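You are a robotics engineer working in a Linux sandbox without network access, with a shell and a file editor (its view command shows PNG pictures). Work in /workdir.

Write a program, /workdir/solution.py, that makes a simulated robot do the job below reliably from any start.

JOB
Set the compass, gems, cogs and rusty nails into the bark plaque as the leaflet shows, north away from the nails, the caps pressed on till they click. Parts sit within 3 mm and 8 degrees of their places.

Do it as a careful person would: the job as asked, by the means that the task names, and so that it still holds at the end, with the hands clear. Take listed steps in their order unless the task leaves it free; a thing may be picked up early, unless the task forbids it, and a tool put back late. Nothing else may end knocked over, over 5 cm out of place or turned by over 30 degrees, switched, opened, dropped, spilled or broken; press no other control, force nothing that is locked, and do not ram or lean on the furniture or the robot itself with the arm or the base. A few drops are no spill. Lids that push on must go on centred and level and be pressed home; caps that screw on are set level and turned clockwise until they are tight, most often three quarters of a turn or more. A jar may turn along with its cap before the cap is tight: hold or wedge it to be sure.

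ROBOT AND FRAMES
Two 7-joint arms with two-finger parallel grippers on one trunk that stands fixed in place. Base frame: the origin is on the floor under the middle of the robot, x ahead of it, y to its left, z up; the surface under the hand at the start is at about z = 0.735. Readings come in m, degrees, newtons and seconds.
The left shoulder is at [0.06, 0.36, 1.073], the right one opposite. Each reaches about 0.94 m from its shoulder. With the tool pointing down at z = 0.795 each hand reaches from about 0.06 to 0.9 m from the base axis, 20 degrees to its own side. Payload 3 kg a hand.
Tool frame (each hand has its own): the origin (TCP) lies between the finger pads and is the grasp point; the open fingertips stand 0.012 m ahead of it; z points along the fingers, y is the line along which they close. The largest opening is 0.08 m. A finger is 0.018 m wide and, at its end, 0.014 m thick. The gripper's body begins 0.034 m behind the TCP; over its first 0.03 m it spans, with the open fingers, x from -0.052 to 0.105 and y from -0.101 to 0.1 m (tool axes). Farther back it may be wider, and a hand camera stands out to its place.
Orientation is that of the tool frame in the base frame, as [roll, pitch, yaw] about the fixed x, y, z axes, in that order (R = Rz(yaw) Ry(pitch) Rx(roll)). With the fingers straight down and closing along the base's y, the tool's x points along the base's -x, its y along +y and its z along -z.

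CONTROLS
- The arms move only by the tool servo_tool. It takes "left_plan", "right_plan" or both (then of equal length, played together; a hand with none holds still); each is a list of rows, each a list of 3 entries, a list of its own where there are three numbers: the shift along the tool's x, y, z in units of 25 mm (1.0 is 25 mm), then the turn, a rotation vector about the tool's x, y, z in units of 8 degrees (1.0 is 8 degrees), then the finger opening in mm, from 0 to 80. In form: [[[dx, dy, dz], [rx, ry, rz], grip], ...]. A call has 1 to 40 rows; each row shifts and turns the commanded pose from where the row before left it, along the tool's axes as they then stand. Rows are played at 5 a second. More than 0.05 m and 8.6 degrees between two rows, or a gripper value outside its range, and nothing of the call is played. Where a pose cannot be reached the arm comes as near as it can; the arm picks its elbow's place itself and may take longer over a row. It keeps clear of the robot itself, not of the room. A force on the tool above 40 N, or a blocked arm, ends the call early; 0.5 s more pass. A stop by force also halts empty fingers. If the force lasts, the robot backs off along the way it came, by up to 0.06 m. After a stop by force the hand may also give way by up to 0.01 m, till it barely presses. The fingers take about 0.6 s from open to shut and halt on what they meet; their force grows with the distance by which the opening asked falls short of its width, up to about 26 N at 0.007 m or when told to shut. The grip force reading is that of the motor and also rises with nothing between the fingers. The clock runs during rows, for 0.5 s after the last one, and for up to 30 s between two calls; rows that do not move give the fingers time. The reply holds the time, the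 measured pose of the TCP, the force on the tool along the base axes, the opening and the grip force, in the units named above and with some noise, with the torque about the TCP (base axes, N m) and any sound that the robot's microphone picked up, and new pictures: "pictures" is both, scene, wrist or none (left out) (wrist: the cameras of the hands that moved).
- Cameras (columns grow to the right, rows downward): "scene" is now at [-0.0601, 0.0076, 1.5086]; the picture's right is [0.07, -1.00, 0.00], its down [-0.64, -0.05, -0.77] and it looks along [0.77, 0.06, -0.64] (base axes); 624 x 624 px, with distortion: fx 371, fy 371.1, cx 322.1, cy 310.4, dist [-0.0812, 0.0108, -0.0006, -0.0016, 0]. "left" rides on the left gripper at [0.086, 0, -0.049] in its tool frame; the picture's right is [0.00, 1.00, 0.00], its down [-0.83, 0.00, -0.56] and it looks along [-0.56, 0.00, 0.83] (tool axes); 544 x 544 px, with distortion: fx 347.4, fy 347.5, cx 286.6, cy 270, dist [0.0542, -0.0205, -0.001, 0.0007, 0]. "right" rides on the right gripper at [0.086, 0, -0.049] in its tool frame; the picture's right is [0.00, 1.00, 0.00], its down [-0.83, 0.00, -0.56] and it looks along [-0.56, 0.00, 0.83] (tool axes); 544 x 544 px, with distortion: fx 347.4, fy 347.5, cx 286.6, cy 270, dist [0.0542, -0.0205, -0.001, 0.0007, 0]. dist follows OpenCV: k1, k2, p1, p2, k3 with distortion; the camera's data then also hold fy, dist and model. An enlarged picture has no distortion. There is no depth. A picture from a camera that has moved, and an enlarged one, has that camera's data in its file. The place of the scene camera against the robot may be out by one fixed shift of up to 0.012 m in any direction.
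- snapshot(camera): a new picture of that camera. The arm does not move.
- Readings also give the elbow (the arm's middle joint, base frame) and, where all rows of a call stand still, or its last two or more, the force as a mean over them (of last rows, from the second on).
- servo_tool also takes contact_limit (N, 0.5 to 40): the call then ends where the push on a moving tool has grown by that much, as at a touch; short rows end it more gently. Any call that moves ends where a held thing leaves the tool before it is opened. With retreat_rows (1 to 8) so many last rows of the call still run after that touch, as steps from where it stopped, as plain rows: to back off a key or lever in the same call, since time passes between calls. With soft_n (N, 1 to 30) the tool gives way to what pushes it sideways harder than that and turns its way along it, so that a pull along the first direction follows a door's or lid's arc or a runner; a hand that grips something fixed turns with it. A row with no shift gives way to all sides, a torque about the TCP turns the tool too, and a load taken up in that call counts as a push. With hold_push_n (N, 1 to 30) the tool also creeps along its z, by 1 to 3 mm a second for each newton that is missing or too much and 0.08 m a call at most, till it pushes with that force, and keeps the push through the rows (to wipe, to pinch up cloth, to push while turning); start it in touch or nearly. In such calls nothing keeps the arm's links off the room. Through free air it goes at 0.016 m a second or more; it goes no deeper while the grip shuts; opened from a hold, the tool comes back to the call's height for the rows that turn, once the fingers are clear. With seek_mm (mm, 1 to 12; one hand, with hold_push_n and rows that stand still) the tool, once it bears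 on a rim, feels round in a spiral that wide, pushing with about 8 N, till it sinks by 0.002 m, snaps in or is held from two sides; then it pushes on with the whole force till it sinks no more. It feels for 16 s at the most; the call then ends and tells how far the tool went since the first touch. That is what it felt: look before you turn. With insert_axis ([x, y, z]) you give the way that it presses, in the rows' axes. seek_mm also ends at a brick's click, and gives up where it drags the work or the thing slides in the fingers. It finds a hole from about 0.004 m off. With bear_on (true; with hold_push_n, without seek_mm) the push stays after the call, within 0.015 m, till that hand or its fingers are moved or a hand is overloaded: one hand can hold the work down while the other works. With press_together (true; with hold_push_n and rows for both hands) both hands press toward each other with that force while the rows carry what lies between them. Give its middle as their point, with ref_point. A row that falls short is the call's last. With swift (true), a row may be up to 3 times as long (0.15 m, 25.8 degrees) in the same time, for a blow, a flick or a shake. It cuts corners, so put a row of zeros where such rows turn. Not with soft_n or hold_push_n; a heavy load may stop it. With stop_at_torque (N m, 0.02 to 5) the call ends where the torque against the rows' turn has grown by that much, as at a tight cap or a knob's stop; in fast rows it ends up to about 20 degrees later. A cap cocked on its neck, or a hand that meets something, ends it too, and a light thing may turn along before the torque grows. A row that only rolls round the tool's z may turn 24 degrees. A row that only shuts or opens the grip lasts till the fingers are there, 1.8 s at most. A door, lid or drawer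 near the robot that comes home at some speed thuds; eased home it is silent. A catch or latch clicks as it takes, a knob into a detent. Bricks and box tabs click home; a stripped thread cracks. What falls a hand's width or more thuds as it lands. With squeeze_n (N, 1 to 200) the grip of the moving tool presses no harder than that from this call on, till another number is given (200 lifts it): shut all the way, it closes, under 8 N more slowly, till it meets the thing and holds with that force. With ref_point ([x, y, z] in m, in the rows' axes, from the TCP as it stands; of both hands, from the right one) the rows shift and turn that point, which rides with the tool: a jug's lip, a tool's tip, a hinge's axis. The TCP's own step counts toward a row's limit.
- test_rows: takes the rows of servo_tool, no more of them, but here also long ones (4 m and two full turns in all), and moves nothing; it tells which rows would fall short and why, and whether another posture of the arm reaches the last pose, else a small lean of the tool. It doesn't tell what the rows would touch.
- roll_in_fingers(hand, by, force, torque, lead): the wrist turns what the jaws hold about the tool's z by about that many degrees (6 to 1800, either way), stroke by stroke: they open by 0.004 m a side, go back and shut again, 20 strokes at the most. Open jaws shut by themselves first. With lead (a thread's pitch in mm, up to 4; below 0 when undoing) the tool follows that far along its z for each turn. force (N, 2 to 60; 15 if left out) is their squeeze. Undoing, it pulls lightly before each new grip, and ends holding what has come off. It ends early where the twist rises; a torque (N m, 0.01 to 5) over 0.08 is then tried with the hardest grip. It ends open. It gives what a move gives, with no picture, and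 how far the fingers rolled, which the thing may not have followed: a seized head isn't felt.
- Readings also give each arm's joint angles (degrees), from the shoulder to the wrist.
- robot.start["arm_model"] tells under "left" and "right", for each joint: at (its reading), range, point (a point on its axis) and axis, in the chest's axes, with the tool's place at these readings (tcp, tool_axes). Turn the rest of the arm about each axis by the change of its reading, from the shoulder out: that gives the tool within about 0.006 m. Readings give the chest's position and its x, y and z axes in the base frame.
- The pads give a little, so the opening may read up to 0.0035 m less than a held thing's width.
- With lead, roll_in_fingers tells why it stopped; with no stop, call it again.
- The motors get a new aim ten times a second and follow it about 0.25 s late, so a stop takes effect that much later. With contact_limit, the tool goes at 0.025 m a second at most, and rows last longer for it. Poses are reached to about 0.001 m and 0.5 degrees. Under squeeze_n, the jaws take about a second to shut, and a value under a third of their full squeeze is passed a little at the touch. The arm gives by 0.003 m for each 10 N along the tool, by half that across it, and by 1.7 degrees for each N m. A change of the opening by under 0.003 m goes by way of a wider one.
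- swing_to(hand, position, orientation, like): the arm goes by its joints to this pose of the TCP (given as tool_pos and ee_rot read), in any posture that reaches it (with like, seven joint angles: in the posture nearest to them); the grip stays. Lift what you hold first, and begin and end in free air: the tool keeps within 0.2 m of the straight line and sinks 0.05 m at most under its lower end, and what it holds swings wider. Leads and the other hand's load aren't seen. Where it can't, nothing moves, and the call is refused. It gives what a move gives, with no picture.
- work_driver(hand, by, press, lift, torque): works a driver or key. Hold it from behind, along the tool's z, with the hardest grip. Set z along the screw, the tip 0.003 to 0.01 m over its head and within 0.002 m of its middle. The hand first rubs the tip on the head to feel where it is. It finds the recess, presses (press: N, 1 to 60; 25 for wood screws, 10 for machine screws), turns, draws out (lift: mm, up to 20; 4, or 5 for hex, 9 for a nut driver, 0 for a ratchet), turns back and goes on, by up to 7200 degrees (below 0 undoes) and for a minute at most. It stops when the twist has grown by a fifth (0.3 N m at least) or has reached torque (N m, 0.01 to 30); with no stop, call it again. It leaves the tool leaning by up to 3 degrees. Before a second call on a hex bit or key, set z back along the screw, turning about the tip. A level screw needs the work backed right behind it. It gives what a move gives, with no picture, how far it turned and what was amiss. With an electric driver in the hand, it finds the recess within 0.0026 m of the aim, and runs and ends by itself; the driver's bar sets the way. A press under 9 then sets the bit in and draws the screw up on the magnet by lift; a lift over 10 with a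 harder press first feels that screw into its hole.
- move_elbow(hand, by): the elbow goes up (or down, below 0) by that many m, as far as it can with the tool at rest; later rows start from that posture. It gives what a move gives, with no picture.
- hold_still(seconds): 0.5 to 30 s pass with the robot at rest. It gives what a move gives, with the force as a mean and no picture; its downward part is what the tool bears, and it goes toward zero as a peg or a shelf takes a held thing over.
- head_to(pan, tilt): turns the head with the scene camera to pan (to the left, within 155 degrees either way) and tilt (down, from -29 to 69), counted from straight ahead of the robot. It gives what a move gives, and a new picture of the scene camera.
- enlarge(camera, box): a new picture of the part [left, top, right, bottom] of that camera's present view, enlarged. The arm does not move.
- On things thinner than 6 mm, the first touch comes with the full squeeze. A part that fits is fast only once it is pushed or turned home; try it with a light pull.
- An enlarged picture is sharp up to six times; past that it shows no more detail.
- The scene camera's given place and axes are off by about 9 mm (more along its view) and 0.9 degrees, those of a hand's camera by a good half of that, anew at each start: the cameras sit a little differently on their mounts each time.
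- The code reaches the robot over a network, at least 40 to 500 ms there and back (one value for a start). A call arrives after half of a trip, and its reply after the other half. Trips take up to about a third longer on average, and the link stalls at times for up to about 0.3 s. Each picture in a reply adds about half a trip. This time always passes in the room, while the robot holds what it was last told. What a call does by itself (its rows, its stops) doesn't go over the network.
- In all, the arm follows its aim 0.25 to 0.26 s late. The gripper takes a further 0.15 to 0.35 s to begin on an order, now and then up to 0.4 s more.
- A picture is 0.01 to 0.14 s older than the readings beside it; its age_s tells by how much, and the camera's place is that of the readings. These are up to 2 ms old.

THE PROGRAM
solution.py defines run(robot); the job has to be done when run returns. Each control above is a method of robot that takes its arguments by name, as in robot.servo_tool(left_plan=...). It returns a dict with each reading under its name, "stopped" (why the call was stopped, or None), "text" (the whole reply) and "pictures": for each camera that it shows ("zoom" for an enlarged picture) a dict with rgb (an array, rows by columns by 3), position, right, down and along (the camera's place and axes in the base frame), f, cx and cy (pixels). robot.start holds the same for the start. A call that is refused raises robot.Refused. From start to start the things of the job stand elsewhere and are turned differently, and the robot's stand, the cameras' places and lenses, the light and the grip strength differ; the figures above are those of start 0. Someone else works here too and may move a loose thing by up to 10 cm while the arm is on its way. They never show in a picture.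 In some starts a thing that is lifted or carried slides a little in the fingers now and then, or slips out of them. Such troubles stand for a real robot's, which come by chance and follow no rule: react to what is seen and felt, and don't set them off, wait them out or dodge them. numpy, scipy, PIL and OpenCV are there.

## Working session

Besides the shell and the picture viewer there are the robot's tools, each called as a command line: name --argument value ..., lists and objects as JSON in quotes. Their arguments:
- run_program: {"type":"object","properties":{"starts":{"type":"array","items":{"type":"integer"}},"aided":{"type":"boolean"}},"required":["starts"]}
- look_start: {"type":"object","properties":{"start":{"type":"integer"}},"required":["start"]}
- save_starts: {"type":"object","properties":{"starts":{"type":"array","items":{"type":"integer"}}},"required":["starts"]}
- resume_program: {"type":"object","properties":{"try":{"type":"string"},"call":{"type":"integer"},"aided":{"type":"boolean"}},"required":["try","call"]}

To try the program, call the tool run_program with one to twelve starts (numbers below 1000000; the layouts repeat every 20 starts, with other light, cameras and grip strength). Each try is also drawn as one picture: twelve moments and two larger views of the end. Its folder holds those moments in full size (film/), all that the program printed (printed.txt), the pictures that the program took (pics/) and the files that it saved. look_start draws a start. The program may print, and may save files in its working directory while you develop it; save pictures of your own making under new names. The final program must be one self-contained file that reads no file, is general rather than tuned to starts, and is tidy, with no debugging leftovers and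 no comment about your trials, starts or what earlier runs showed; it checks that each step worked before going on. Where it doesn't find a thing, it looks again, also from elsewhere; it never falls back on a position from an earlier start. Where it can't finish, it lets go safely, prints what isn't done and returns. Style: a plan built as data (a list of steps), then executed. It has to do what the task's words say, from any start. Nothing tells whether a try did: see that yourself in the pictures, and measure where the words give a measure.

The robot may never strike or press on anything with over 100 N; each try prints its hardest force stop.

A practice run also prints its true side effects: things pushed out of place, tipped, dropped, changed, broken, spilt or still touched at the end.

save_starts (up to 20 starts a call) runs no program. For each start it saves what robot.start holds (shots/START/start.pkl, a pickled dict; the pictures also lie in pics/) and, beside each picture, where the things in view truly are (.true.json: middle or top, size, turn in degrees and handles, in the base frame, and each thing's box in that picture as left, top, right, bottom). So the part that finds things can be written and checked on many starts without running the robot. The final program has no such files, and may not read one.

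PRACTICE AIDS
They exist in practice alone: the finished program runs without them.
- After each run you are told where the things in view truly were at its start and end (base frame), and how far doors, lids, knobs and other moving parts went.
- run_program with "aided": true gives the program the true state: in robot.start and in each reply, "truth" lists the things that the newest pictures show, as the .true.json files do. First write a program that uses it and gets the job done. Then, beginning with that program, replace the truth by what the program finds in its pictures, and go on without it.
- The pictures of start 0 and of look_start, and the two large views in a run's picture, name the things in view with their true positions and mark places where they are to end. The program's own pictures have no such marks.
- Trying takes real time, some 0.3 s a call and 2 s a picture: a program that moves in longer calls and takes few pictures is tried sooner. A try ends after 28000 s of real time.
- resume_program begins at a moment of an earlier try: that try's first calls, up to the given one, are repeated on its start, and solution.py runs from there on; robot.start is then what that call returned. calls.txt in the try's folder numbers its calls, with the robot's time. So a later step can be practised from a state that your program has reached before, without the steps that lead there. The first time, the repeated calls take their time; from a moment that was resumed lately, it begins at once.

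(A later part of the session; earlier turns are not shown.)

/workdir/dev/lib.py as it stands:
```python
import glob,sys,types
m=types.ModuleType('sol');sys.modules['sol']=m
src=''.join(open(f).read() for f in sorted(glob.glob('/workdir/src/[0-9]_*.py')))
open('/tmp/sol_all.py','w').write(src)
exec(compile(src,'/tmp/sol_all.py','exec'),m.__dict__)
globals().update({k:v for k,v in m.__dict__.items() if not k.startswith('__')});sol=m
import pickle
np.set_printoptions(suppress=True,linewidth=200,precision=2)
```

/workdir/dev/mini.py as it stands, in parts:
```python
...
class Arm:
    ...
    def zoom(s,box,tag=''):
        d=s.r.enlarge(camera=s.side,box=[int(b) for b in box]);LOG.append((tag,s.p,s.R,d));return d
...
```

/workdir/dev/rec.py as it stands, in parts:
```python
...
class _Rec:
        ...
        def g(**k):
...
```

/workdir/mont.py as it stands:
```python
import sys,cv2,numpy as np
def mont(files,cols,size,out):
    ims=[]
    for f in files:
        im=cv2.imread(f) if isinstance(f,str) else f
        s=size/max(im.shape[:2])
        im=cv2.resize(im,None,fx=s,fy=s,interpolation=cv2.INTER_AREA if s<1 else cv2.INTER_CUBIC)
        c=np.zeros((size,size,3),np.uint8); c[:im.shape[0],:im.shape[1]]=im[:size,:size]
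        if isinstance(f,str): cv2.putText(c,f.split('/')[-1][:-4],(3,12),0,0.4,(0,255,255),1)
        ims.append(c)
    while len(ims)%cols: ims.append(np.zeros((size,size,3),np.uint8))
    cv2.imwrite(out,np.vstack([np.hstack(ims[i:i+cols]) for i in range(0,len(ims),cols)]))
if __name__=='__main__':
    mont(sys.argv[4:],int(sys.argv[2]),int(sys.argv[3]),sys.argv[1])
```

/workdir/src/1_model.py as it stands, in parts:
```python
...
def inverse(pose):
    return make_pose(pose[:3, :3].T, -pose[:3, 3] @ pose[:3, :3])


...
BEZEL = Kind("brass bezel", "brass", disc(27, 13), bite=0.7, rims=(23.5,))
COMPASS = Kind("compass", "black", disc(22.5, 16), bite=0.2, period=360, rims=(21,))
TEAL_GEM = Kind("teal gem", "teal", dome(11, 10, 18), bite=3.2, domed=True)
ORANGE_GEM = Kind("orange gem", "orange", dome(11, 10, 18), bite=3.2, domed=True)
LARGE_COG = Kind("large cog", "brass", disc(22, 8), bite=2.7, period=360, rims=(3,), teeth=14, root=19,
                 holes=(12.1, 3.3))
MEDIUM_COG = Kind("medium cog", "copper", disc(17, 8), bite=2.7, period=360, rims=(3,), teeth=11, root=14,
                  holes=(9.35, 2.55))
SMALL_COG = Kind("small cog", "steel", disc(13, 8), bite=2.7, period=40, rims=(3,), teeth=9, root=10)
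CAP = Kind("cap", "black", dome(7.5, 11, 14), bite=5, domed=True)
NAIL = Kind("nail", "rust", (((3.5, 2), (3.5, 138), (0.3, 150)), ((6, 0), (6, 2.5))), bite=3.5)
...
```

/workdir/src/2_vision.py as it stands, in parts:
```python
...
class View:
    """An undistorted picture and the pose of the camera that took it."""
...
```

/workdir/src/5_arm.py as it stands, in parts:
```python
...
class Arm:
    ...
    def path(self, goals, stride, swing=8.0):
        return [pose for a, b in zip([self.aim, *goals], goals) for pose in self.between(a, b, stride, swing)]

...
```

run_program --starts '[0,1,2,7,9,12,13,15,16,17,18]' --aided true

```text
start 0: the program ran to its end; ended at 108 s after 87 calls; force stops 0; side effects: none; picture: runs/010_start0/film.png
truly, at the start (base frame, m): brass bezel middle [0.47, -0.092, 0.756], turned 40.0 degrees; large compass middle [0.754, -0.263, 0.761], turned -65.0 degrees; teal resin gem middle [0.663, -0.136, 0.762], turned 168.0 degrees; orange resin gem middle [0.744, -0.094, 0.762], turned -89.0 degrees; large brass cog middle [0.466, 0.079, 0.75], turned 22.0 degrees; medium copper cog middle [0.594, -0.094, 0.757], turned 135.0 degrees; small steel cog middle [0.483, -0.219, 0.757], turned 64.0 degrees; long rusty nail middle [0.602, 0.225, 0.768], turned -90.0 degrees; long rusty nail middle [0.65, 0.225, 0.768], turned -90.0 degrees; long rusty nail middle [0.698, 0.225, 0.768], turned -90.0 degrees; black dome cap middle [0.433, -0.024, 0.742], turned 26.0 degrees; black dome cap middle [0.596, 0.125, 0.76], turned -129.0 degrees; black dome cap middle [0.544, 0.122, 0.76], turned 124.0 degrees; bark plaque middle [0.622, 0.025, 0.772], turned -90.0 degrees; plaque work board middle [0.627, 0.025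, 0.751], turned -90.0 degrees; blue work t-shirt middle [0.629, 0.551, 0.785], its own corners (two of the hem, then the upper outer ends) [[0.586, 0.453, 0.741], [0.605, 0.485, 0.74], [0.669, 0.455, 0.769], [0.654, 0.455, 0.743]], the middle of its top edge [0.651, 0.61, 0.818], 12% lying open
truly, at the end (base frame, m): brass bezel middle [0.47, -0.092, 0.756], turned 40.0 degrees; large compass middle [0.754, -0.263, 0.761], turned -65.0 degrees; teal resin gem middle [0.663, -0.136, 0.762], turned 168.0 degrees; orange resin gem middle [0.744, -0.094, 0.762], turned -89.0 degrees; large brass cog middle [0.466, 0.079, 0.75], turned 22.0 degrees; medium copper cog middle [0.594, -0.094, 0.757], turned 135.0 degrees; small steel cog middle [0.483, -0.219, 0.757], turned 64.0 degrees; long rusty nail middle [0.602, 0.225, 0.768], turned -90.0 degrees; long rusty nail middle [0.65, 0.225, 0.768], turned -90.0 degrees; long rusty nail middle [0.698, 0.225, 0.768], turned -90.0 degrees; black dome cap middle [0.433, -0.024, 0.742], turned 26.0 degrees; black dome cap middle [0.596, 0.125, 0.76], turned -129.0 degrees; black dome cap middle [0.544, 0.122, 0.76], turned 124.0 degrees; blue work t-shirt middle [0.629, 0.551, 0.785], its own corners (two of the hem, then the upper outer ends) [[0.586, 0.453, 0.741], [0.605, 0.485, 0.74], [0.669, 0.455, 0.769], [0.654, 0.455, 0.743]], the middle of its top edge [0.651, 0.61, 0.818], 12% lying open; washing basket middle [0.635, 0.555, 0.777], turned 180.0 degrees; folded blue t-shirt middle [0.664, -0.524, 0.764], turned -89.0 degrees

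start 1: the program ran to its end; ended at 104 s after 81 calls; force stops 0; side effects: none; picture: runs/010_start1/film.png
truly, at the start (base frame, m): brass bezel middle [0.437, -0.079, 0.741], turned -25.0 degrees; large compass middle [0.693, -0.256, 0.761], turned 175.0 degrees; teal resin gem middle [0.657, -0.012, 0.762], turned -99.0 degrees; orange resin gem middle [0.768, -0.196, 0.762], turned -103.0 degrees; large brass cog middle [0.713, 0.254, 0.757], turned -82.0 degrees; medium copper cog middle [0.446, -0.15, 0.739], turned 160.0 degrees; small steel cog middle [0.622, -0.287, 0.757], turned 66.0 degrees; long rusty nail middle [0.602, 0.275, 0.768], turned -90.0 degrees; long rusty nail middle [0.65, 0.275, 0.768], turned -90.0 degrees; long rusty nail middle [0.698, 0.275, 0.768], turned -90.0 degrees; black dome cap middle [0.488, 0.071, 0.76], turned -167.0 degrees; black dome cap middle [0.486, 0.301, 0.76], turned -30.0 degrees; black dome cap middle [0.554, 0.199, 0.76], turned 55.0 degrees; folded blue t-shirt middle [0.664, -0.474, 0.764], turned -89.0 degrees; bark plaque middle [0.622, 0.075, 0.772], turned -90.0 degrees; folded blue t-shirt middle [0.681, -0.469, 0.744], turned -91.0 degrees
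truly, at the end (base frame, m): brass bezel middle [0.437, -0.079, 0.741], turned -25.0 degrees; large compass middle [0.693, -0.256, 0.761], turned 175.0 degrees; teal resin gem middle [0.657, -0.012, 0.762], turned -99.0 degrees; orange resin gem middle [0.768, -0.196, 0.762], turned -103.0 degrees; large brass cog middle [0.713, 0.254, 0.757], turned -82.0 degrees; medium copper cog middle [0.446, -0.15, 0.739], turned 160.0 degrees; small steel cog middle [0.622, -0.287, 0.757], turned 66.0 degrees; long rusty nail middle [0.602, 0.275, 0.768], turned -90.0 degrees; long rusty nail middle [0.65, 0.275, 0.768], turned -90.0 degrees; long rusty nail middle [0.698, 0.275, 0.768], turned -90.0 degrees; black dome cap middle [0.488, 0.071, 0.76], turned -167.0 degrees; black dome cap middle [0.486, 0.301, 0.76], turned -30.0 degrees; black dome cap middle [0.554, 0.199, 0.76], turned 55.0 degrees; blue work t-shirt middle [0.629, 0.602, 0.785], its own corners (two of the hem, then the upper outer ends) [[0.586, 0.503, 0.741], [0.604, 0.535, 0.74], [0.669, 0.505, 0.769], [0.654, 0.505, 0.743]], the middle of its top edge [0.65, 0.66, 0.818], 12% lying open; washing basket middle [0.635, 0.605, 0.777], turned -180.0 degrees; folded blue t-shirt middle [0.664, -0.474, 0.764], turned -89.0 degrees

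start 2: the program ran to its end; ended at 98 s after 84 calls; force stops 0; side effects: none; picture: runs/010_start2/film.png
truly, at the start (base frame, m): brass bezel middle [0.469, 0.149, 0.755], turned -125.0 degrees; large compass middle [0.442, -0.14, 0.743], turned -127.0 degrees; teal resin gem middle [0.621, -0.302, 0.762], turned -57.0 degrees; orange resin gem middle [0.673, -0.311, 0.762], turned 20.0 degrees; large brass cog middle [0.757, -0.217, 0.757], turned -32.0 degrees; medium copper cog middle [0.692, -0.21, 0.757], turned 135.0 degrees; small steel cog middle [0.493, -0.252, 0.757], turned 160.0 degrees; long rusty nail middle [0.602, 0.225, 0.768], turned -90.0 degrees; long rusty nail middle [0.65, 0.225, 0.768], turned -90.0 degrees; long rusty nail middle [0.698, 0.225, 0.768], turned -90.0 degrees; black dome cap middle [0.766, 0.227, 0.76], turned 30.0 degrees; black dome cap middle [0.543, 0.312, 0.76], turned 111.0 degrees; black dome cap middle [0.694, 0.328, 0.76], turned -97.0 degrees; blue work t-shirt middle [0.629, 0.552, 0.785], its own corners (two of the hem, then the upper outer ends) [[0.586, 0.453, 0.741], [0.604, 0.485, 0.74], [0.669, 0.455, 0.769], [0.654, 0.455, 0.743]], the middle of its top edge [0.65, 0.61, 0.818], 12% lying open; bark plaque middle [0.622, 0.025, 0.772], turned -90.0 degrees; plaque work board middle [0.627, 0.025, 0.751], turned -90.0 degrees
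truly, at the end (base frame, m): brass bezel middle [0.469, 0.149, 0.755], turned -125.0 degrees; large compass middle [0.442, -0.14, 0.743], turned -127.0 degrees; teal resin gem middle [0.621, -0.302, 0.762], turned -57.0 degrees; orange resin gem middle [0.673, -0.311, 0.762], turned 20.0 degrees; large brass cog middle [0.757, -0.217, 0.757], turned -32.0 degrees; medium copper cog middle [0.692, -0.21, 0.757], turned 135.0 degrees; small steel cog middle [0.493, -0.252, 0.757], turned 160.0 degrees; long rusty nail middle [0.602, 0.225, 0.768], turned -90.0 degrees; long rusty nail middle [0.65, 0.225, 0.768], turned -90.0 degrees; long rusty nail middle [0.698, 0.225, 0.768], turned -90.0 degrees; black dome cap middle [0.766, 0.227, 0.76], turned 30.0 degrees; black dome cap middle [0.543, 0.312, 0.76], turned 111.0 degrees; black dome cap middle [0.694, 0.328, 0.76], turned -97.0 degrees; blue work t-shirt middle [0.629, 0.552, 0.785], its own corners (two of the hem, then the upper outer ends) [[0.586, 0.453, 0.741], [0.604, 0.485, 0.74], [0.669, 0.455, 0.769], [0.654, 0.455, 0.743]], the middle of its top edge [0.65, 0.61, 0.818], 12% lying open; washing basket middle [0.635, 0.555, 0.777], turned -180.0 degrees; folded blue t-shirt middle [0.664, -0.524, 0.764], turned -89.0 degrees

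start 7: the program ran to its end; ended at 108 s after 81 calls; force stops 0; side effects: none; picture: runs/010_start7/film.png
truly, at the start (base frame, m): brass bezel middle [0.809, -0.292, 0.759], turned -108.0 degrees; large compass middle [0.651, -0.425, 0.761], turned 175.0 degrees; teal resin gem middle [0.461, 0.11, 0.746], turned -88.0 degrees; orange resin gem middle [0.55, -0.354, 0.762], turned -97.0 degrees; large brass cog middle [0.775, -0.178, 0.757], turned -47.0 degrees; medium copper cog middle [0.533, -0.202, 0.757], turned -77.0 degrees; small steel cog middle [0.722, -0.279, 0.757], turned 155.0 degrees; long rusty nail middle [0.652, 0.125, 0.768], turned -90.0 degrees; long rusty nail middle [0.7, 0.125, 0.768], turned -90.0 degrees; long rusty nail middle [0.748, 0.125, 0.768], turned -90.0 degrees; black dome cap middle [0.713, 0.234, 0.76], turned -76.0 degrees; black dome cap middle [0.803, 0.132, 0.76], turned -91.0 degrees; black dome cap middle [0.563, 0.045, 0.76], turned 75.0 degrees; bark plaque middle [0.672, -0.075, 0.772], turned -90.0 degrees; plaque work board middle [0.677, -0.075, 0.751], turned -90.0 degrees; folded blue t-shirt middle [0.714, -0.624, 0.764], turned -89.0 degrees
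truly, at the end (base frame, m): brass bezel middle [0.809, -0.292, 0.759], turned -108.0 degrees; large compass middle [0.651, -0.425, 0.761], turned 175.0 degrees; teal resin gem middle [0.461, 0.11, 0.746], turned -88.0 degrees; orange resin gem middle [0.55, -0.354, 0.762], turned -97.0 degrees; large brass cog middle [0.775, -0.178, 0.757], turned -47.0 degrees; medium copper cog middle [0.533, -0.202, 0.757], turned -77.0 degrees; small steel cog middle [0.722, -0.279, 0.757], turned 155.0 degrees; long rusty nail middle [0.652, 0.125, 0.768], turned -90.0 degrees; long rusty nail middle [0.7, 0.125, 0.768], turned -90.0 degrees; long rusty nail middle [0.748, 0.125, 0.768], turned -90.0 degrees; black dome cap middle [0.713, 0.234, 0.76], turned -76.0 degrees; black dome cap middle [0.803, 0.132, 0.76], turned -91.0 degrees; black dome cap middle [0.612, 0.027, 0.76], turned 81.0 degrees; blue work t-shirt middle [0.679, 0.452, 0.785], its own corners (two of the hem, then the upper outer ends) [[0.636, 0.353, 0.741], [0.654, 0.385, 0.74], [0.719, 0.355, 0.769], [0.704, 0.355, 0.743]], the middle of its top edge [0.7, 0.51, 0.818], 12% lying open; washing basket middle [0.685, 0.455, 0.777], turned -180.0 degrees; folded blue t-shirt middle [0.714, -0.624, 0.764], turned -89.0 degrees

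start 9: the program ran to its end; ended at 94 s after 84 calls; force stops 0; side effects: none; picture: runs/010_start9/film.png
truly, at the start (base frame, m): brass bezel middle [0.747, -0.272, 0.759], turned -21.0 degrees; large compass middle [0.57, -0.366, 0.761], turned -149.0 degrees; teal resin gem middle [0.628, -0.379, 0.762], turned 73.0 degrees; orange resin gem middle [0.555, -0.219, 0.762], turned -112.0 degrees; large brass cog middle [0.701, -0.351, 0.757], turned -149.0 degrees; medium copper cog middle [0.651, -0.427, 0.757], turned 78.0 degrees; small steel cog middle [0.523, -0.137, 0.747], turned -89.0 degrees; long rusty nail middle [0.652, 0.125, 0.768], turned -90.0 degrees; long rusty nail middle [0.7, 0.125, 0.768], turned -90.0 degrees; long rusty nail middle [0.748, 0.125, 0.768], turned -90.0 degrees; black dome cap middle [0.734, 0.239, 0.76], turned 14.0 degrees; black dome cap middle [0.611, -0.159, 0.76], turned -69.0 degrees; black dome cap middle [0.57, 0.26, 0.76], turned -153.0 degrees; bark plaque middle [0.672, -0.075, 0.772], turned -90.0 degrees; blue work t-shirt middle [0.679, 0.452, 0.785], its own corners (two of the hem, then the upper outer ends) [[0.636, 0.353, 0.741], [0.654, 0.385, 0.74], [0.719, 0.355, 0.769], [0.704, 0.355, 0.743]], the middle of its top edge [0.7, 0.51, 0.818], 12% lying open; plaque work board middle [0.677, -0.075, 0.751], turned -90.0 degrees
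truly, at the end (base frame, m): brass bezel middle [0.747, -0.272, 0.759], turned -21.0 degrees; large compass middle [0.57, -0.366, 0.761], turned -149.0 degrees; teal resin gem middle [0.628, -0.379, 0.762], turned 73.0 degrees; orange resin gem middle [0.555, -0.219, 0.762], turned -112.0 degrees; large brass cog middle [0.701, -0.351, 0.757], turned -149.0 degrees; medium copper cog middle [0.651, -0.427, 0.757], turned 78.0 degrees; small steel cog middle [0.523, -0.137, 0.747], turned -89.0 degrees; long rusty nail middle [0.652, 0.125, 0.768], turned -90.0 degrees; long rusty nail middle [0.7, 0.125, 0.768], turned -90.0 degrees; long rusty nail middle [0.748, 0.125, 0.768], turned -90.0 degrees; black dome cap middle [0.734, 0.239, 0.76], turned 14.0 degrees; black dome cap middle [0.611, -0.159, 0.76], turned -69.0 degrees; black dome cap middle [0.57, 0.26, 0.76], turned -153.0 degrees; blue work t-shirt middle [0.679, 0.452, 0.785], its own corners (two of the hem, then the upper outer ends) [[0.636, 0.353, 0.741], [0.654, 0.385, 0.74], [0.719, 0.355, 0.769], [0.704, 0.355, 0.743]], the middle of its top edge [0.7, 0.51, 0.818], 12% lying open; washing basket middle [0.685, 0.455, 0.777], turned -180.0 degrees; folded blue t-shirt middle [0.714, -0.624, 0.764], turned -89.0 degrees

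start 12: the program ran to its end; ended at 85 s after 81 calls; force stops 0; side effects: none; picture: runs/010_start12/film.png
truly, at the start (base frame, m): brass bezel middle [0.713, -0.115, 0.759], turned 104.0 degrees; large compass middle [0.679, -0.264, 0.761], turned 47.0 degrees; teal resin gem middle [0.769, -0.23, 0.762], turned -165.0 degrees; orange resin gem middle [0.693, -0.204, 0.762], turned 125.0 degrees; large brass cog middle [0.637, -0.079, 0.757], turned 110.0 degrees; medium copper cog middle [0.519, -0.219, 0.757], turned -102.0 degrees; small steel cog middle [0.443, -0.083, 0.739], turned -89.0 degrees; long rusty nail middle [0.602, 0.225, 0.768], turned -90.0 degrees; long rusty nail middle [0.65, 0.225, 0.768], turned -90.0 degrees; long rusty nail middle [0.698, 0.225, 0.768], turned -90.0 degrees; black dome cap middle [0.447, -0.138, 0.742], turned 103.0 degrees; black dome cap middle [0.495, 0.123, 0.76], turned 0.0 degrees; bark plaque middle [0.622, 0.025, 0.772], turned -90.0 degrees; blue work t-shirt middle [0.629, 0.552, 0.785], its own corners (two of the hem, then the upper outer ends) [[0.586, 0.453, 0.741], [0.604, 0.485, 0.74], [0.669, 0.455, 0.769], [0.654, 0.455, 0.743]], the middle of its top edge [0.65, 0.61, 0.818], 12% lying open; plaque work board middle [0.627, 0.025, 0.751], turned -90.0 degrees; folded blue t-shirt middle [0.664, -0.524, 0.764], turned -89.0 degrees
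truly, at the end (base frame, m): brass bezel middle [0.713, -0.115, 0.759], turned 104.0 degrees; large compass middle [0.679, -0.264, 0.761], turned 47.0 degrees; teal resin gem middle [0.769, -0.23, 0.762], turned -165.0 degrees; orange resin gem middle [0.693, -0.204, 0.762], turned 125.0 degrees; large brass cog middle [0.637, -0.079, 0.757], turned 110.0 degrees; medium copper cog middle [0.519, -0.219, 0.757], turned -102.0 degrees; small steel cog middle [0.443, -0.083, 0.739], turned -89.0 degrees; long rusty nail middle [0.602, 0.225, 0.768], turned -90.0 degrees; long rusty nail middle [0.65, 0.225, 0.768], turned -90.0 degrees; long rusty nail middle [0.698, 0.225, 0.768], turned -90.0 degrees; black dome cap middle [0.447, -0.138, 0.742], turned 103.0 degrees; black dome cap middle [0.495, 0.123, 0.76], turned 0.0 degrees; black dome cap middle [0.464, 0.164, 0.743], turned 90.0 degrees; blue work t-shirt middle [0.629, 0.552, 0.785], its own corners (two of the hem, then the upper outer ends) [[0.586, 0.453, 0.741], [0.604, 0.485, 0.74], [0.669, 0.455, 0.769], [0.654, 0.455, 0.743]], the middle of its top edge [0.65, 0.61, 0.818], 12% lying open; washing basket middle [0.635, 0.555, 0.777], turned -180.0 degrees; folded blue t-shirt middle [0.664, -0.524, 0.764], turned -89.0 degrees

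start 13: the program ran to its end; ended at 104 s after 81 calls; force stops 0; side effects: none; picture: runs/010_start13/film.png
truly, at the start (base frame, m): brass bezel middle [0.624, -0.062, 0.759], turned 16.0 degrees; large compass middle [0.664, -0.212, 0.761], turned 157.0 degrees; teal resin gem middle [0.488, -0.162, 0.762], turned -117.0 degrees; orange resin gem middle [0.766, 0.007, 0.762], turned -172.0 degrees; large brass cog middle [0.626, 0.177, 0.757], turned -105.0 degrees; medium copper cog middle [0.509, -0.219, 0.757], turned 6.0 degrees; small steel cog middle [0.725, -0.043, 0.757], turned 15.0 degrees; long rusty nail middle [0.602, 0.275, 0.768], turned -90.0 degrees; long rusty nail middle [0.65, 0.275, 0.768], turned -90.0 degrees; long rusty nail middle [0.698, 0.275, 0.768], turned -90.0 degrees; black dome cap middle [0.74, 0.353, 0.76], turned 121.0 degrees; black dome cap middle [0.767, 0.134, 0.76], turned 43.0 degrees; black dome cap middle [0.763, 0.228, 0.76], turned -105.0 degrees; bark plaque middle [0.622, 0.075, 0.772], turned -90.0 degrees; plaque work board middle [0.627, 0.075, 0.751], turned -90.0 degrees; blue work t-shirt middle [0.629, 0.602, 0.785], its own corners (two of the hem, then the upper outer ends) [[0.586, 0.503, 0.741], [0.604, 0.535, 0.74], [0.669, 0.505, 0.769], [0.654, 0.505, 0.743]], the middle of its top edge [0.65, 0.66, 0.818], 12% lying open
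truly, at the end (base frame, m): brass bezel middle [0.624, -0.062, 0.759], turned 16.0 degrees; large compass middle [0.664, -0.212, 0.761], turned 157.0 degrees; teal resin gem middle [0.488, -0.162, 0.762], turned -117.0 degrees; orange resin gem middle [0.766, 0.007, 0.762], turned -172.0 degrees; large brass cog middle [0.626, 0.177, 0.757], turned -105.0 degrees; medium copper cog middle [0.509, -0.219, 0.757], turned 6.0 degrees; small steel cog middle [0.725, -0.043, 0.757], turned 15.0 degrees; long rusty nail middle [0.602, 0.275, 0.768], turned -90.0 degrees; long rusty nail middle [0.65, 0.275, 0.768], turned -90.0 degrees; long rusty nail middle [0.698, 0.275, 0.768], turned -90.0 degrees; black dome cap middle [0.74, 0.353, 0.76], turned 121.0 degrees; black dome cap middle [0.767, 0.134, 0.76], turned 43.0 degrees; black dome cap middle [0.763, 0.228, 0.76], turned -105.0 degrees; blue work t-shirt middle [0.629, 0.602, 0.785], its own corners (two of the hem, then the upper outer ends) [[0.586, 0.503, 0.741], [0.604, 0.535, 0.74], [0.669, 0.505, 0.769], [0.654, 0.505, 0.743]], the middle of its top edge [0.65, 0.66, 0.818], 12% lying open; folded blue t-shirt middle [0.664, -0.474, 0.764], turned -89.0 degrees; washing basket middle [0.635, 0.605, 0.777], turned -180.0 degrees

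start 15: the program ran to its end; ended at 101 s after 84 calls; force stops 0; side effects: none; picture: runs/010_start15/film.png
truly, at the start (base frame, m): brass bezel middle [0.521, 0.256, 0.756], turned 123.0 degrees; large compass middle [0.74, -0.08, 0.761], turned -159.0 degrees; teal resin gem middle [0.852, 0.131, 0.746], turned 95.0 degrees; orange resin gem middle [0.496, 0.083, 0.744], turned -84.0 degrees; large brass cog middle [0.648, -0.225, 0.757], turned 127.0 degrees; medium copper cog middle [0.588, 0.002, 0.757], turned -82.0 degrees; small steel cog middle [0.625, -0.137, 0.757], turned 111.0 degrees; long rusty nail middle [0.652, 0.325, 0.768], turned -90.0 degrees; long rusty nail middle [0.7, 0.325, 0.768], turned -90.0 degrees; long rusty nail middle [0.748, 0.325, 0.768], turned -90.0 degrees; black dome cap middle [0.497, 0.008, 0.742], turned -135.0 degrees; black dome cap middle [0.64, 0.43, 0.76], turned -105.0 degrees; black dome cap middle [0.77, 0.219, 0.76], turned -165.0 degrees; bark plaque middle [0.672, 0.125, 0.772], turned -90.0 degrees; plaque work board middle [0.677, 0.125, 0.751], turned -90.0 degrees; folded blue t-shirt middle [0.714, -0.424, 0.764], turned -89.0 degrees
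truly, at the end (base frame, m): brass bezel middle [0.521, 0.256, 0.756], turned 123.0 degrees; large compass middle [0.74, -0.08, 0.761], turned -159.0 degrees; teal resin gem middle [0.852, 0.131, 0.746], turned 95.0 degrees; orange resin gem middle [0.496, 0.083, 0.744], turned -84.0 degrees; large brass cog middle [0.648, -0.225, 0.757], turned 127.0 degrees; medium copper cog middle [0.588, 0.002, 0.757], turned -82.0 degrees; small steel cog middle [0.625, -0.137, 0.757], turned 111.0 degrees; long rusty nail middle [0.652, 0.325, 0.768], turned -90.0 degrees; long rusty nail middle [0.7, 0.325, 0.768], turned -90.0 degrees; long rusty nail middle [0.748, 0.325, 0.768], turned -90.0 degrees; black dome cap middle [0.497, 0.008, 0.742], turned -135.0 degrees; black dome cap middle [0.64, 0.43, 0.76], turned -105.0 degrees; black dome cap middle [0.77, 0.219, 0.76], turned -165.0 degrees; blue work t-shirt middle [0.679, 0.652, 0.785], its own corners (two of the hem, then the upper outer ends) [[0.636, 0.553, 0.741], [0.654, 0.585, 0.74], [0.719, 0.555, 0.769], [0.704, 0.555, 0.743]], the middle of its top edge [0.7, 0.71, 0.818], 12% lying open; folded blue t-shirt middle [0.714, -0.424, 0.764], turned -89.0 degrees; washing basket middle [0.685, 0.655, 0.777], turned -180.0 degrees

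start 16: the program ran to its end; ended at 98 s after 81 calls; force stops 0; side effects: none; picture: runs/010_start16/film.png
truly, at the start (base frame, m): brass bezel middle [0.605, -0.147, 0.759], turned 55.0 degrees; large compass middle [0.655, -0.231, 0.761], turned -157.0 degrees; teal resin gem middle [0.487, 0.105, 0.744], turned -58.0 degrees; orange resin gem middle [0.8, -0.128, 0.762], turned 131.0 degrees; large brass cog middle [0.648, -0.299, 0.757], turned -164.0 degrees; medium copper cog middle [0.703, -0.385, 0.757], turned 92.0 degrees; small steel cog middle [0.798, -0.221, 0.757], turned -61.0 degrees; long rusty nail middle [0.652, 0.175, 0.768], turned -90.0 degrees; long rusty nail middle [0.7, 0.175, 0.768], turned -90.0 degrees; long rusty nail middle [0.748, 0.175, 0.768], turned -90.0 degrees; black dome cap middle [0.618, 0.108, 0.76], turned 46.0 degrees; black dome cap middle [0.52, 0.155, 0.742], turned -90.0 degrees; black dome cap middle [0.491, 0.058, 0.742], turned 119.0 degrees; bark plaque middle [0.672, -0.025, 0.772], turned -90.0 degrees; plaque work board middle [0.677, -0.025, 0.751], turned -90.0 degrees; plaque leaflet middle [0.957, -0.008, 0.868], turned -90.0 degrees
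truly, at the end (base frame, m): brass bezel middle [0.605, -0.147, 0.759], turned 55.0 degrees; large compass middle [0.655, -0.231, 0.761], turned -157.0 degrees; teal resin gem middle [0.487, 0.105, 0.744], turned -58.0 degrees; orange resin gem middle [0.8, -0.128, 0.762], turned 131.0 degrees; large brass cog middle [0.648, -0.299, 0.757], turned -164.0 degrees; medium copper cog middle [0.703, -0.385, 0.757], turned 92.0 degrees; small steel cog middle [0.798, -0.221, 0.757], turned -61.0 degrees; long rusty nail middle [0.652, 0.175, 0.768], turned -90.0 degrees; long rusty nail middle [0.7, 0.175, 0.768], turned -90.0 degrees; long rusty nail middle [0.748, 0.175, 0.768], turned -90.0 degrees; black dome cap middle [0.618, 0.108, 0.76], turned 46.0 degrees; black dome cap middle [0.52, 0.155, 0.742], turned -90.0 degrees; black dome cap middle [0.491, 0.058, 0.742], turned 119.0 degrees; blue work t-shirt middle [0.679, 0.502, 0.785], its own corners (two of the hem, then the upper outer ends) [[0.636, 0.403, 0.741], [0.654, 0.435, 0.74], [0.719, 0.405, 0.769], [0.704, 0.405, 0.743]], the middle of its top edge [0.7, 0.56, 0.818], 12% lying open; washing basket middle [0.685, 0.505, 0.777], turned -180.0 degrees; folded blue t-shirt middle [0.714, -0.574, 0.764], turned -89.0 degrees

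start 17: the program ran to its end; ended at 108 s after 84 calls; force stops 0; side effects: none; picture: runs/010_start17/film.png
truly, at the start (base frame, m): brass bezel middle [0.542, -0.072, 0.741], turned -126.0 degrees; large compass middle [0.806, -0.09, 0.761], turned 118.0 degrees; teal resin gem middle [0.868, -0.201, 0.762], turned 19.0 degrees; orange resin gem middle [0.515, 0.01, 0.746], turned 104.0 degrees; large brass cog middle [0.774, -0.29, 0.757], turned 94.0 degrees; medium copper cog middle [0.675, -0.246, 0.757], turned 90.0 degrees; small steel cog middle [0.611, -0.243, 0.757], turned 73.0 degrees; long rusty nail middle [0.702, 0.225, 0.768], turned -90.0 degrees; long rusty nail middle [0.75, 0.225, 0.768], turned -90.0 degrees; long rusty nail middle [0.798, 0.225, 0.768], turned -90.0 degrees; black dome cap middle [0.828, 0.235, 0.76], turned 114.0 degrees; black dome cap middle [0.616, 0.329, 0.76], turned -17.0 degrees; black dome cap middle [0.689, 0.333, 0.76], turned -37.0 degrees; bark plaque middle [0.722, 0.025, 0.772], turned -90.0 degrees; plaque work board middle [0.727, 0.025, 0.751], turned -90.0 degrees
truly, at the end (base frame, m): brass bezel middle [0.542, -0.072, 0.741], turned -126.0 degrees; large compass middle [0.806, -0.09, 0.761], turned 118.0 degrees; teal resin gem middle [0.868, -0.201, 0.762], turned 19.0 degrees; orange resin gem middle [0.515, 0.01, 0.746], turned 104.0 degrees; large brass cog middle [0.774, -0.29, 0.757], turned 94.0 degrees; medium copper cog middle [0.675, -0.246, 0.757], turned 90.0 degrees; small steel cog middle [0.611, -0.243, 0.757], turned 73.0 degrees; long rusty nail middle [0.702, 0.225, 0.768], turned -90.0 degrees; long rusty nail middle [0.75, 0.225, 0.768],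 turned -90.0 degrees; long rusty nail middle [0.798, 0.225, 0.768], turned -90.0 degrees; black dome cap middle [0.828, 0.235, 0.76], turned 114.0 degrees; black dome cap middle [0.616, 0.329, 0.76], turned -17.0 degrees; black dome cap middle [0.689, 0.333, 0.76], turned -37.0 degrees; blue work t-shirt middle [0.729, 0.552, 0.785], its own corners (two of the hem, then the upper outer ends) [[0.686, 0.453, 0.741], [0.704, 0.485, 0.74], [0.769, 0.455, 0.769], [0.754, 0.455, 0.743]], the middle of its top edge [0.75, 0.61, 0.818], 12% lying open; washing basket middle [0.735, 0.555, 0.777], turned -180.0 degrees; folded blue t-shirt middle [0.764, -0.524, 0.764], turned -89.0 degrees

start 18: the program ran to its end; ended at 110 s after 81 calls; force stops 0; side effects: none; picture: runs/010_start18/film.png
truly, at the start (base frame, m): brass bezel middle [0.587, -0.099, 0.759], turned 147.0 degrees; large compass middle [0.804, -0.105, 0.761], turned -175.0 degrees; teal resin gem middle [0.81, 0.167, 0.762], turned -42.0 degrees; orange resin gem middle [0.626, -0.253, 0.762], turned 109.0 degrees; large brass cog middle [0.737, -0.241, 0.757], turned -176.0 degrees; medium copper cog middle [0.55, 0.008, 0.739], turned 146.0 degrees; small steel cog middle [0.554, -0.166, 0.739], turned -61.0 degrees; long rusty nail middle [0.702, 0.275, 0.768], turned -90.0 degrees; long rusty nail middle [0.75, 0.275, 0.768], turned -90.0 degrees; long rusty nail middle [0.798, 0.275, 0.768], turned -90.0 degrees; black dome cap middle [0.855, 0.253, 0.76], turned -41.0 degrees; black dome cap middle [0.672, 0.316, 0.76], turned -16.0 degrees; black dome cap middle [0.585, 0.149, 0.76], turned -24.0 degrees; bark plaque middle [0.722, 0.075, 0.772], turned -90.0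 degrees; plaque work board middle [0.727, 0.075, 0.751], turned -90.0 degrees
truly, at the end (base frame, m): brass bezel middle [0.587, -0.099, 0.759], turned 147.0 degrees; large compass middle [0.804, -0.105, 0.761], turned -175.0 degrees; teal resin gem middle [0.81, 0.167, 0.762], turned -42.0 degrees; orange resin gem middle [0.626, -0.253, 0.762], turned 109.0 degrees; large brass cog middle [0.737, -0.241, 0.757], turned -176.0 degrees; medium copper cog middle [0.55, 0.008, 0.739], turned 146.0 degrees; small steel cog middle [0.554, -0.166, 0.739], turned -61.0 degrees; long rusty nail middle [0.702, 0.275, 0.768], turned -90.0 degrees; long rusty nail middle [0.75, 0.275, 0.768], turned -90.0 degrees; long rusty nail middle [0.798, 0.275, 0.768], turned -90.0 degrees; black dome cap middle [0.855, 0.253, 0.76], turned -41.0 degrees; black dome cap middle [0.672, 0.316, 0.76], turned -16.0 degrees; black dome cap middle [0.585, 0.149, 0.76], turned -24.0 degrees; blue work t-shirt middle [0.729, 0.601, 0.785], its own corners (two of the hem, then the upper outer ends) [[0.686, 0.503, 0.741], [0.705, 0.535, 0.74], [0.769, 0.505, 0.769], [0.754, 0.505, 0.743]], the middle of its top edge [0.751, 0.66, 0.818], 12% lying open; washing basket middle [0.735, 0.605, 0.777], turned 180.0 degrees; folded blue t-shirt middle [0.764, -0.474, 0.764], turned -89.0 degrees
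```

```bash
cd /workdir && grep -h "finds no\|Traceback\|Setback" runs/010_*/trace.txt | sort | uniq -c; grep -h "^cal\|^plaque" runs/010_*/trace.txt | paste - - - | cut -c1-200
cat > dev/data.py <<'E'
from lib import *
import glob,json,os
NAMES={'bezel':BEZEL,'compass':COMPASS,'teal':TEAL_GEM,'orange':ORANGE_GEM,'large brass':LARGE_COG,'copper':MEDIUM_COG,'small steel':SMALL_COG,'dome cap':CAP,'nail':NAIL}
def kind_of(n):
    for k,v in NAMES.items():
        if k in n: return v
def load(run):
    L=pickle.load(open(f'{run}/log.pkl','rb'));fs=sorted(glob.glob(f'{run}/pics/*zoom.png'),key=lambda f:int(os.path.basename(f).split('_')[0]))
    for v in L['views']: v['file']=fs[v['i']];v['run']=run
    return L
def view(v):
    p=dict(rgb=cv2.imread(v['file'])[...,::-1],f=v['f'],cx=v['cx'],cy=v['cy'])
    return View(p,inverse(v['plaque'])@v['carrier']@v['mount'],v['gain'])
def true_plaque(L):
    for v in L['views']:
        for t in v['truth'] or []:
            if t['name']=='bark plaque': return np.array([*t['centre'][:2],0.775])
def all_truth(L):
    T={}
    for v in L['views']:
        for t in v['truth'] or []:
            if 'centre' in t and kind_of(t['name']): T.setdefault((t['name'],round(t['centre'][0]*50),round(t['centre'][1]*50)),t)
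    return list(T.values())
RUNS=['/workdir/runs/009_start4','/workdir/runs/009_start6']+sorted(glob.glob('/workdir/runs/010_*'),key=lambda r:int(r.split('start')[1]))
E
cd dev && python3 - <<'E'
from data import *
import sys; sys.path.append('..')
from mont import mont
ims=[]
for r in (RUNS[2],RUNS[3],RUNS[7],RUNS[9]):
    L=load(r)
    ims+= [v['file'] for v in L['views'] if v['tag']=='survey'][::-1]
mont(ims,3,420,'/tmp/a.png')
print([v['tag'][2] for v in L['views'] if v['tag'][0]=='part'][:2])
E
```

```text
plaque 0.6815090179443359 [634.  40. 775.]	cal [621.9  25.1 774.7] -3.073649598910567	cal [621.9  25.  774.6] -0.5326966785220776
plaque 0.7215197086334229 [632.  64. 775.]	cal [621.9  75.2 774.4] 1.55634677633379	cal [622.   75.1 774.2] -0.7578793432774952
plaque 0.7228469848632812 [608.  26. 775.]	cal [621.9  25.2 774.3] -0.2596859717266839	cal [621.9  25.3 774.6] 1.4221192895604697
plaque 0.6384933590888977 [642.  68. 775.]	cal [621.9  75.2 774.1] 1.4983053692515131	cal [622.1  75.1 774.1] -1.4172138344643759
plaque 0.6895317435264587 [666. 138. 775.]	cal [671.9 125.3 774.4] 0.9265150334557903	cal [671.7 125.2 774.3] -1.2676540691988156
plaque 0.6959254145622253 [648.  -6. 775.]	cal [671.9 -24.8 773.5] -0.9619327425017428	cal [671.9 -24.6 775. ] 1.165962963308088
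plaque 0.6867013573646545 [706.  16. 775.]	cal [721.9  25.4 773.5] 0.989395868646468	cal [721.8  25.2 774.2] -0.9718154160092924
plaque 0.7180446982383728 [720.  78. 775.]	cal [721.8  75.1 774.9] -0.3835271183668961	cal [721.9  74.9 774.5] 0.22162205295304416
plaque 0.7577559947967529 [622.   8. 775.]	cal [621.9  25.2 774. ] 0.9494314446998875	cal [621.9  25.2 774.8] 1.9310467876171349
plaque 0.6914021968841553 [666. -92. 775.]	cal [671.9 -74.7 773.8] 0.42795462928715666	cal [671.9 -74.8 774.3] 0.6314417405047488
plaque 0.7219311594963074 [678. -66. 775.]	cal [671.8 -74.7 773.6] 0.544769333417173	cal [672.  -74.8 775.2] 1.7275173269915531Traceback (most recent call last):
  File "<stdin>", line 9, in <module>
IndexError: string index out of range
```

View /tmp/a.png

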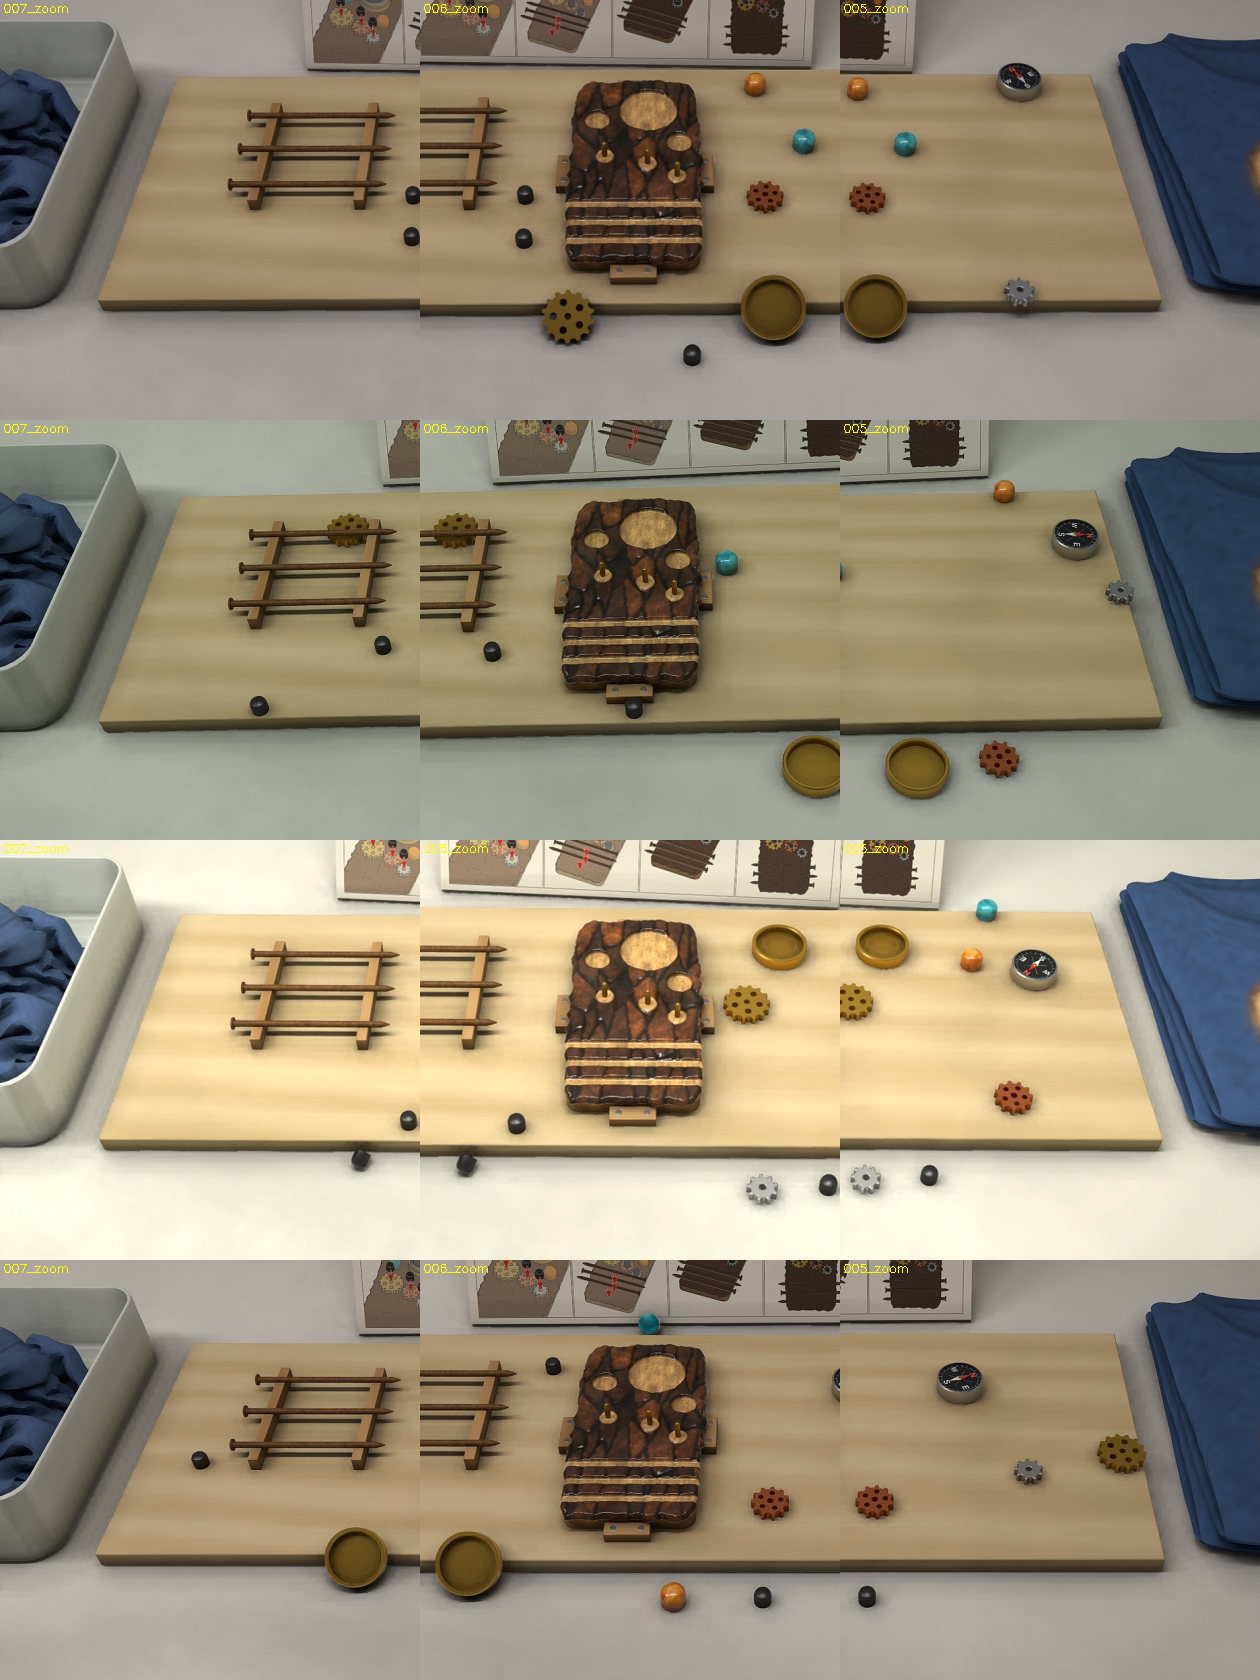

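```bash
cd /workdir/dev && cat >> data.py <<'E'
def part_views():
    out=[]
    for r in RUNS:
        L=load(r);tp=true_plaque(L);g={}
        for v in L['views']:
            if v['tag'][:1]==('part',): g.setdefault(str(v['tag'][2]['centre']),[]).append(v)
        for vs in g.values():
            t=vs[0]['tag'][2]
            out.append(dict(run=r.split('start')[1],kind=kind_of(t['name']),t=t,c=np.array(t['centre'])-tp,vs=vs))
    return out
import sys; sys.path.append('/workdir')
from mont import mont
E
python3 - <<'E'
from data import *
P=part_views()
print(len(P),P[0]['t'])
ims=[]
for k in (BEZEL,COMPASS,TEAL_GEM,ORANGE_GEM,LARGE_COG,MEDIUM_COG,SMALL_COG,CAP):
    ps=sorted([p for p in P if p['kind'] is k],key=lambda p:-p['t']['tilt'])
    for p in ps[:8]:
        im=cv2.imread(p['vs'][0]['file']);cv2.putText(im,p['run']+' T%d'%p['t']['tilt'],(5,40),0,1.3,(0,255,255),3);ims.append(im)
mont(ims,8,190,'/tmp/a.png')
E
```

```text
143 {'name': 'medium copper cog', 'centre': [0.792, -0.206, 0.757], 'size': [0.033, 0.031, 0.008], 'yaw': -155.0, 'tilt': 0, 'foot_top_z': [0.753, 0.761]}
```

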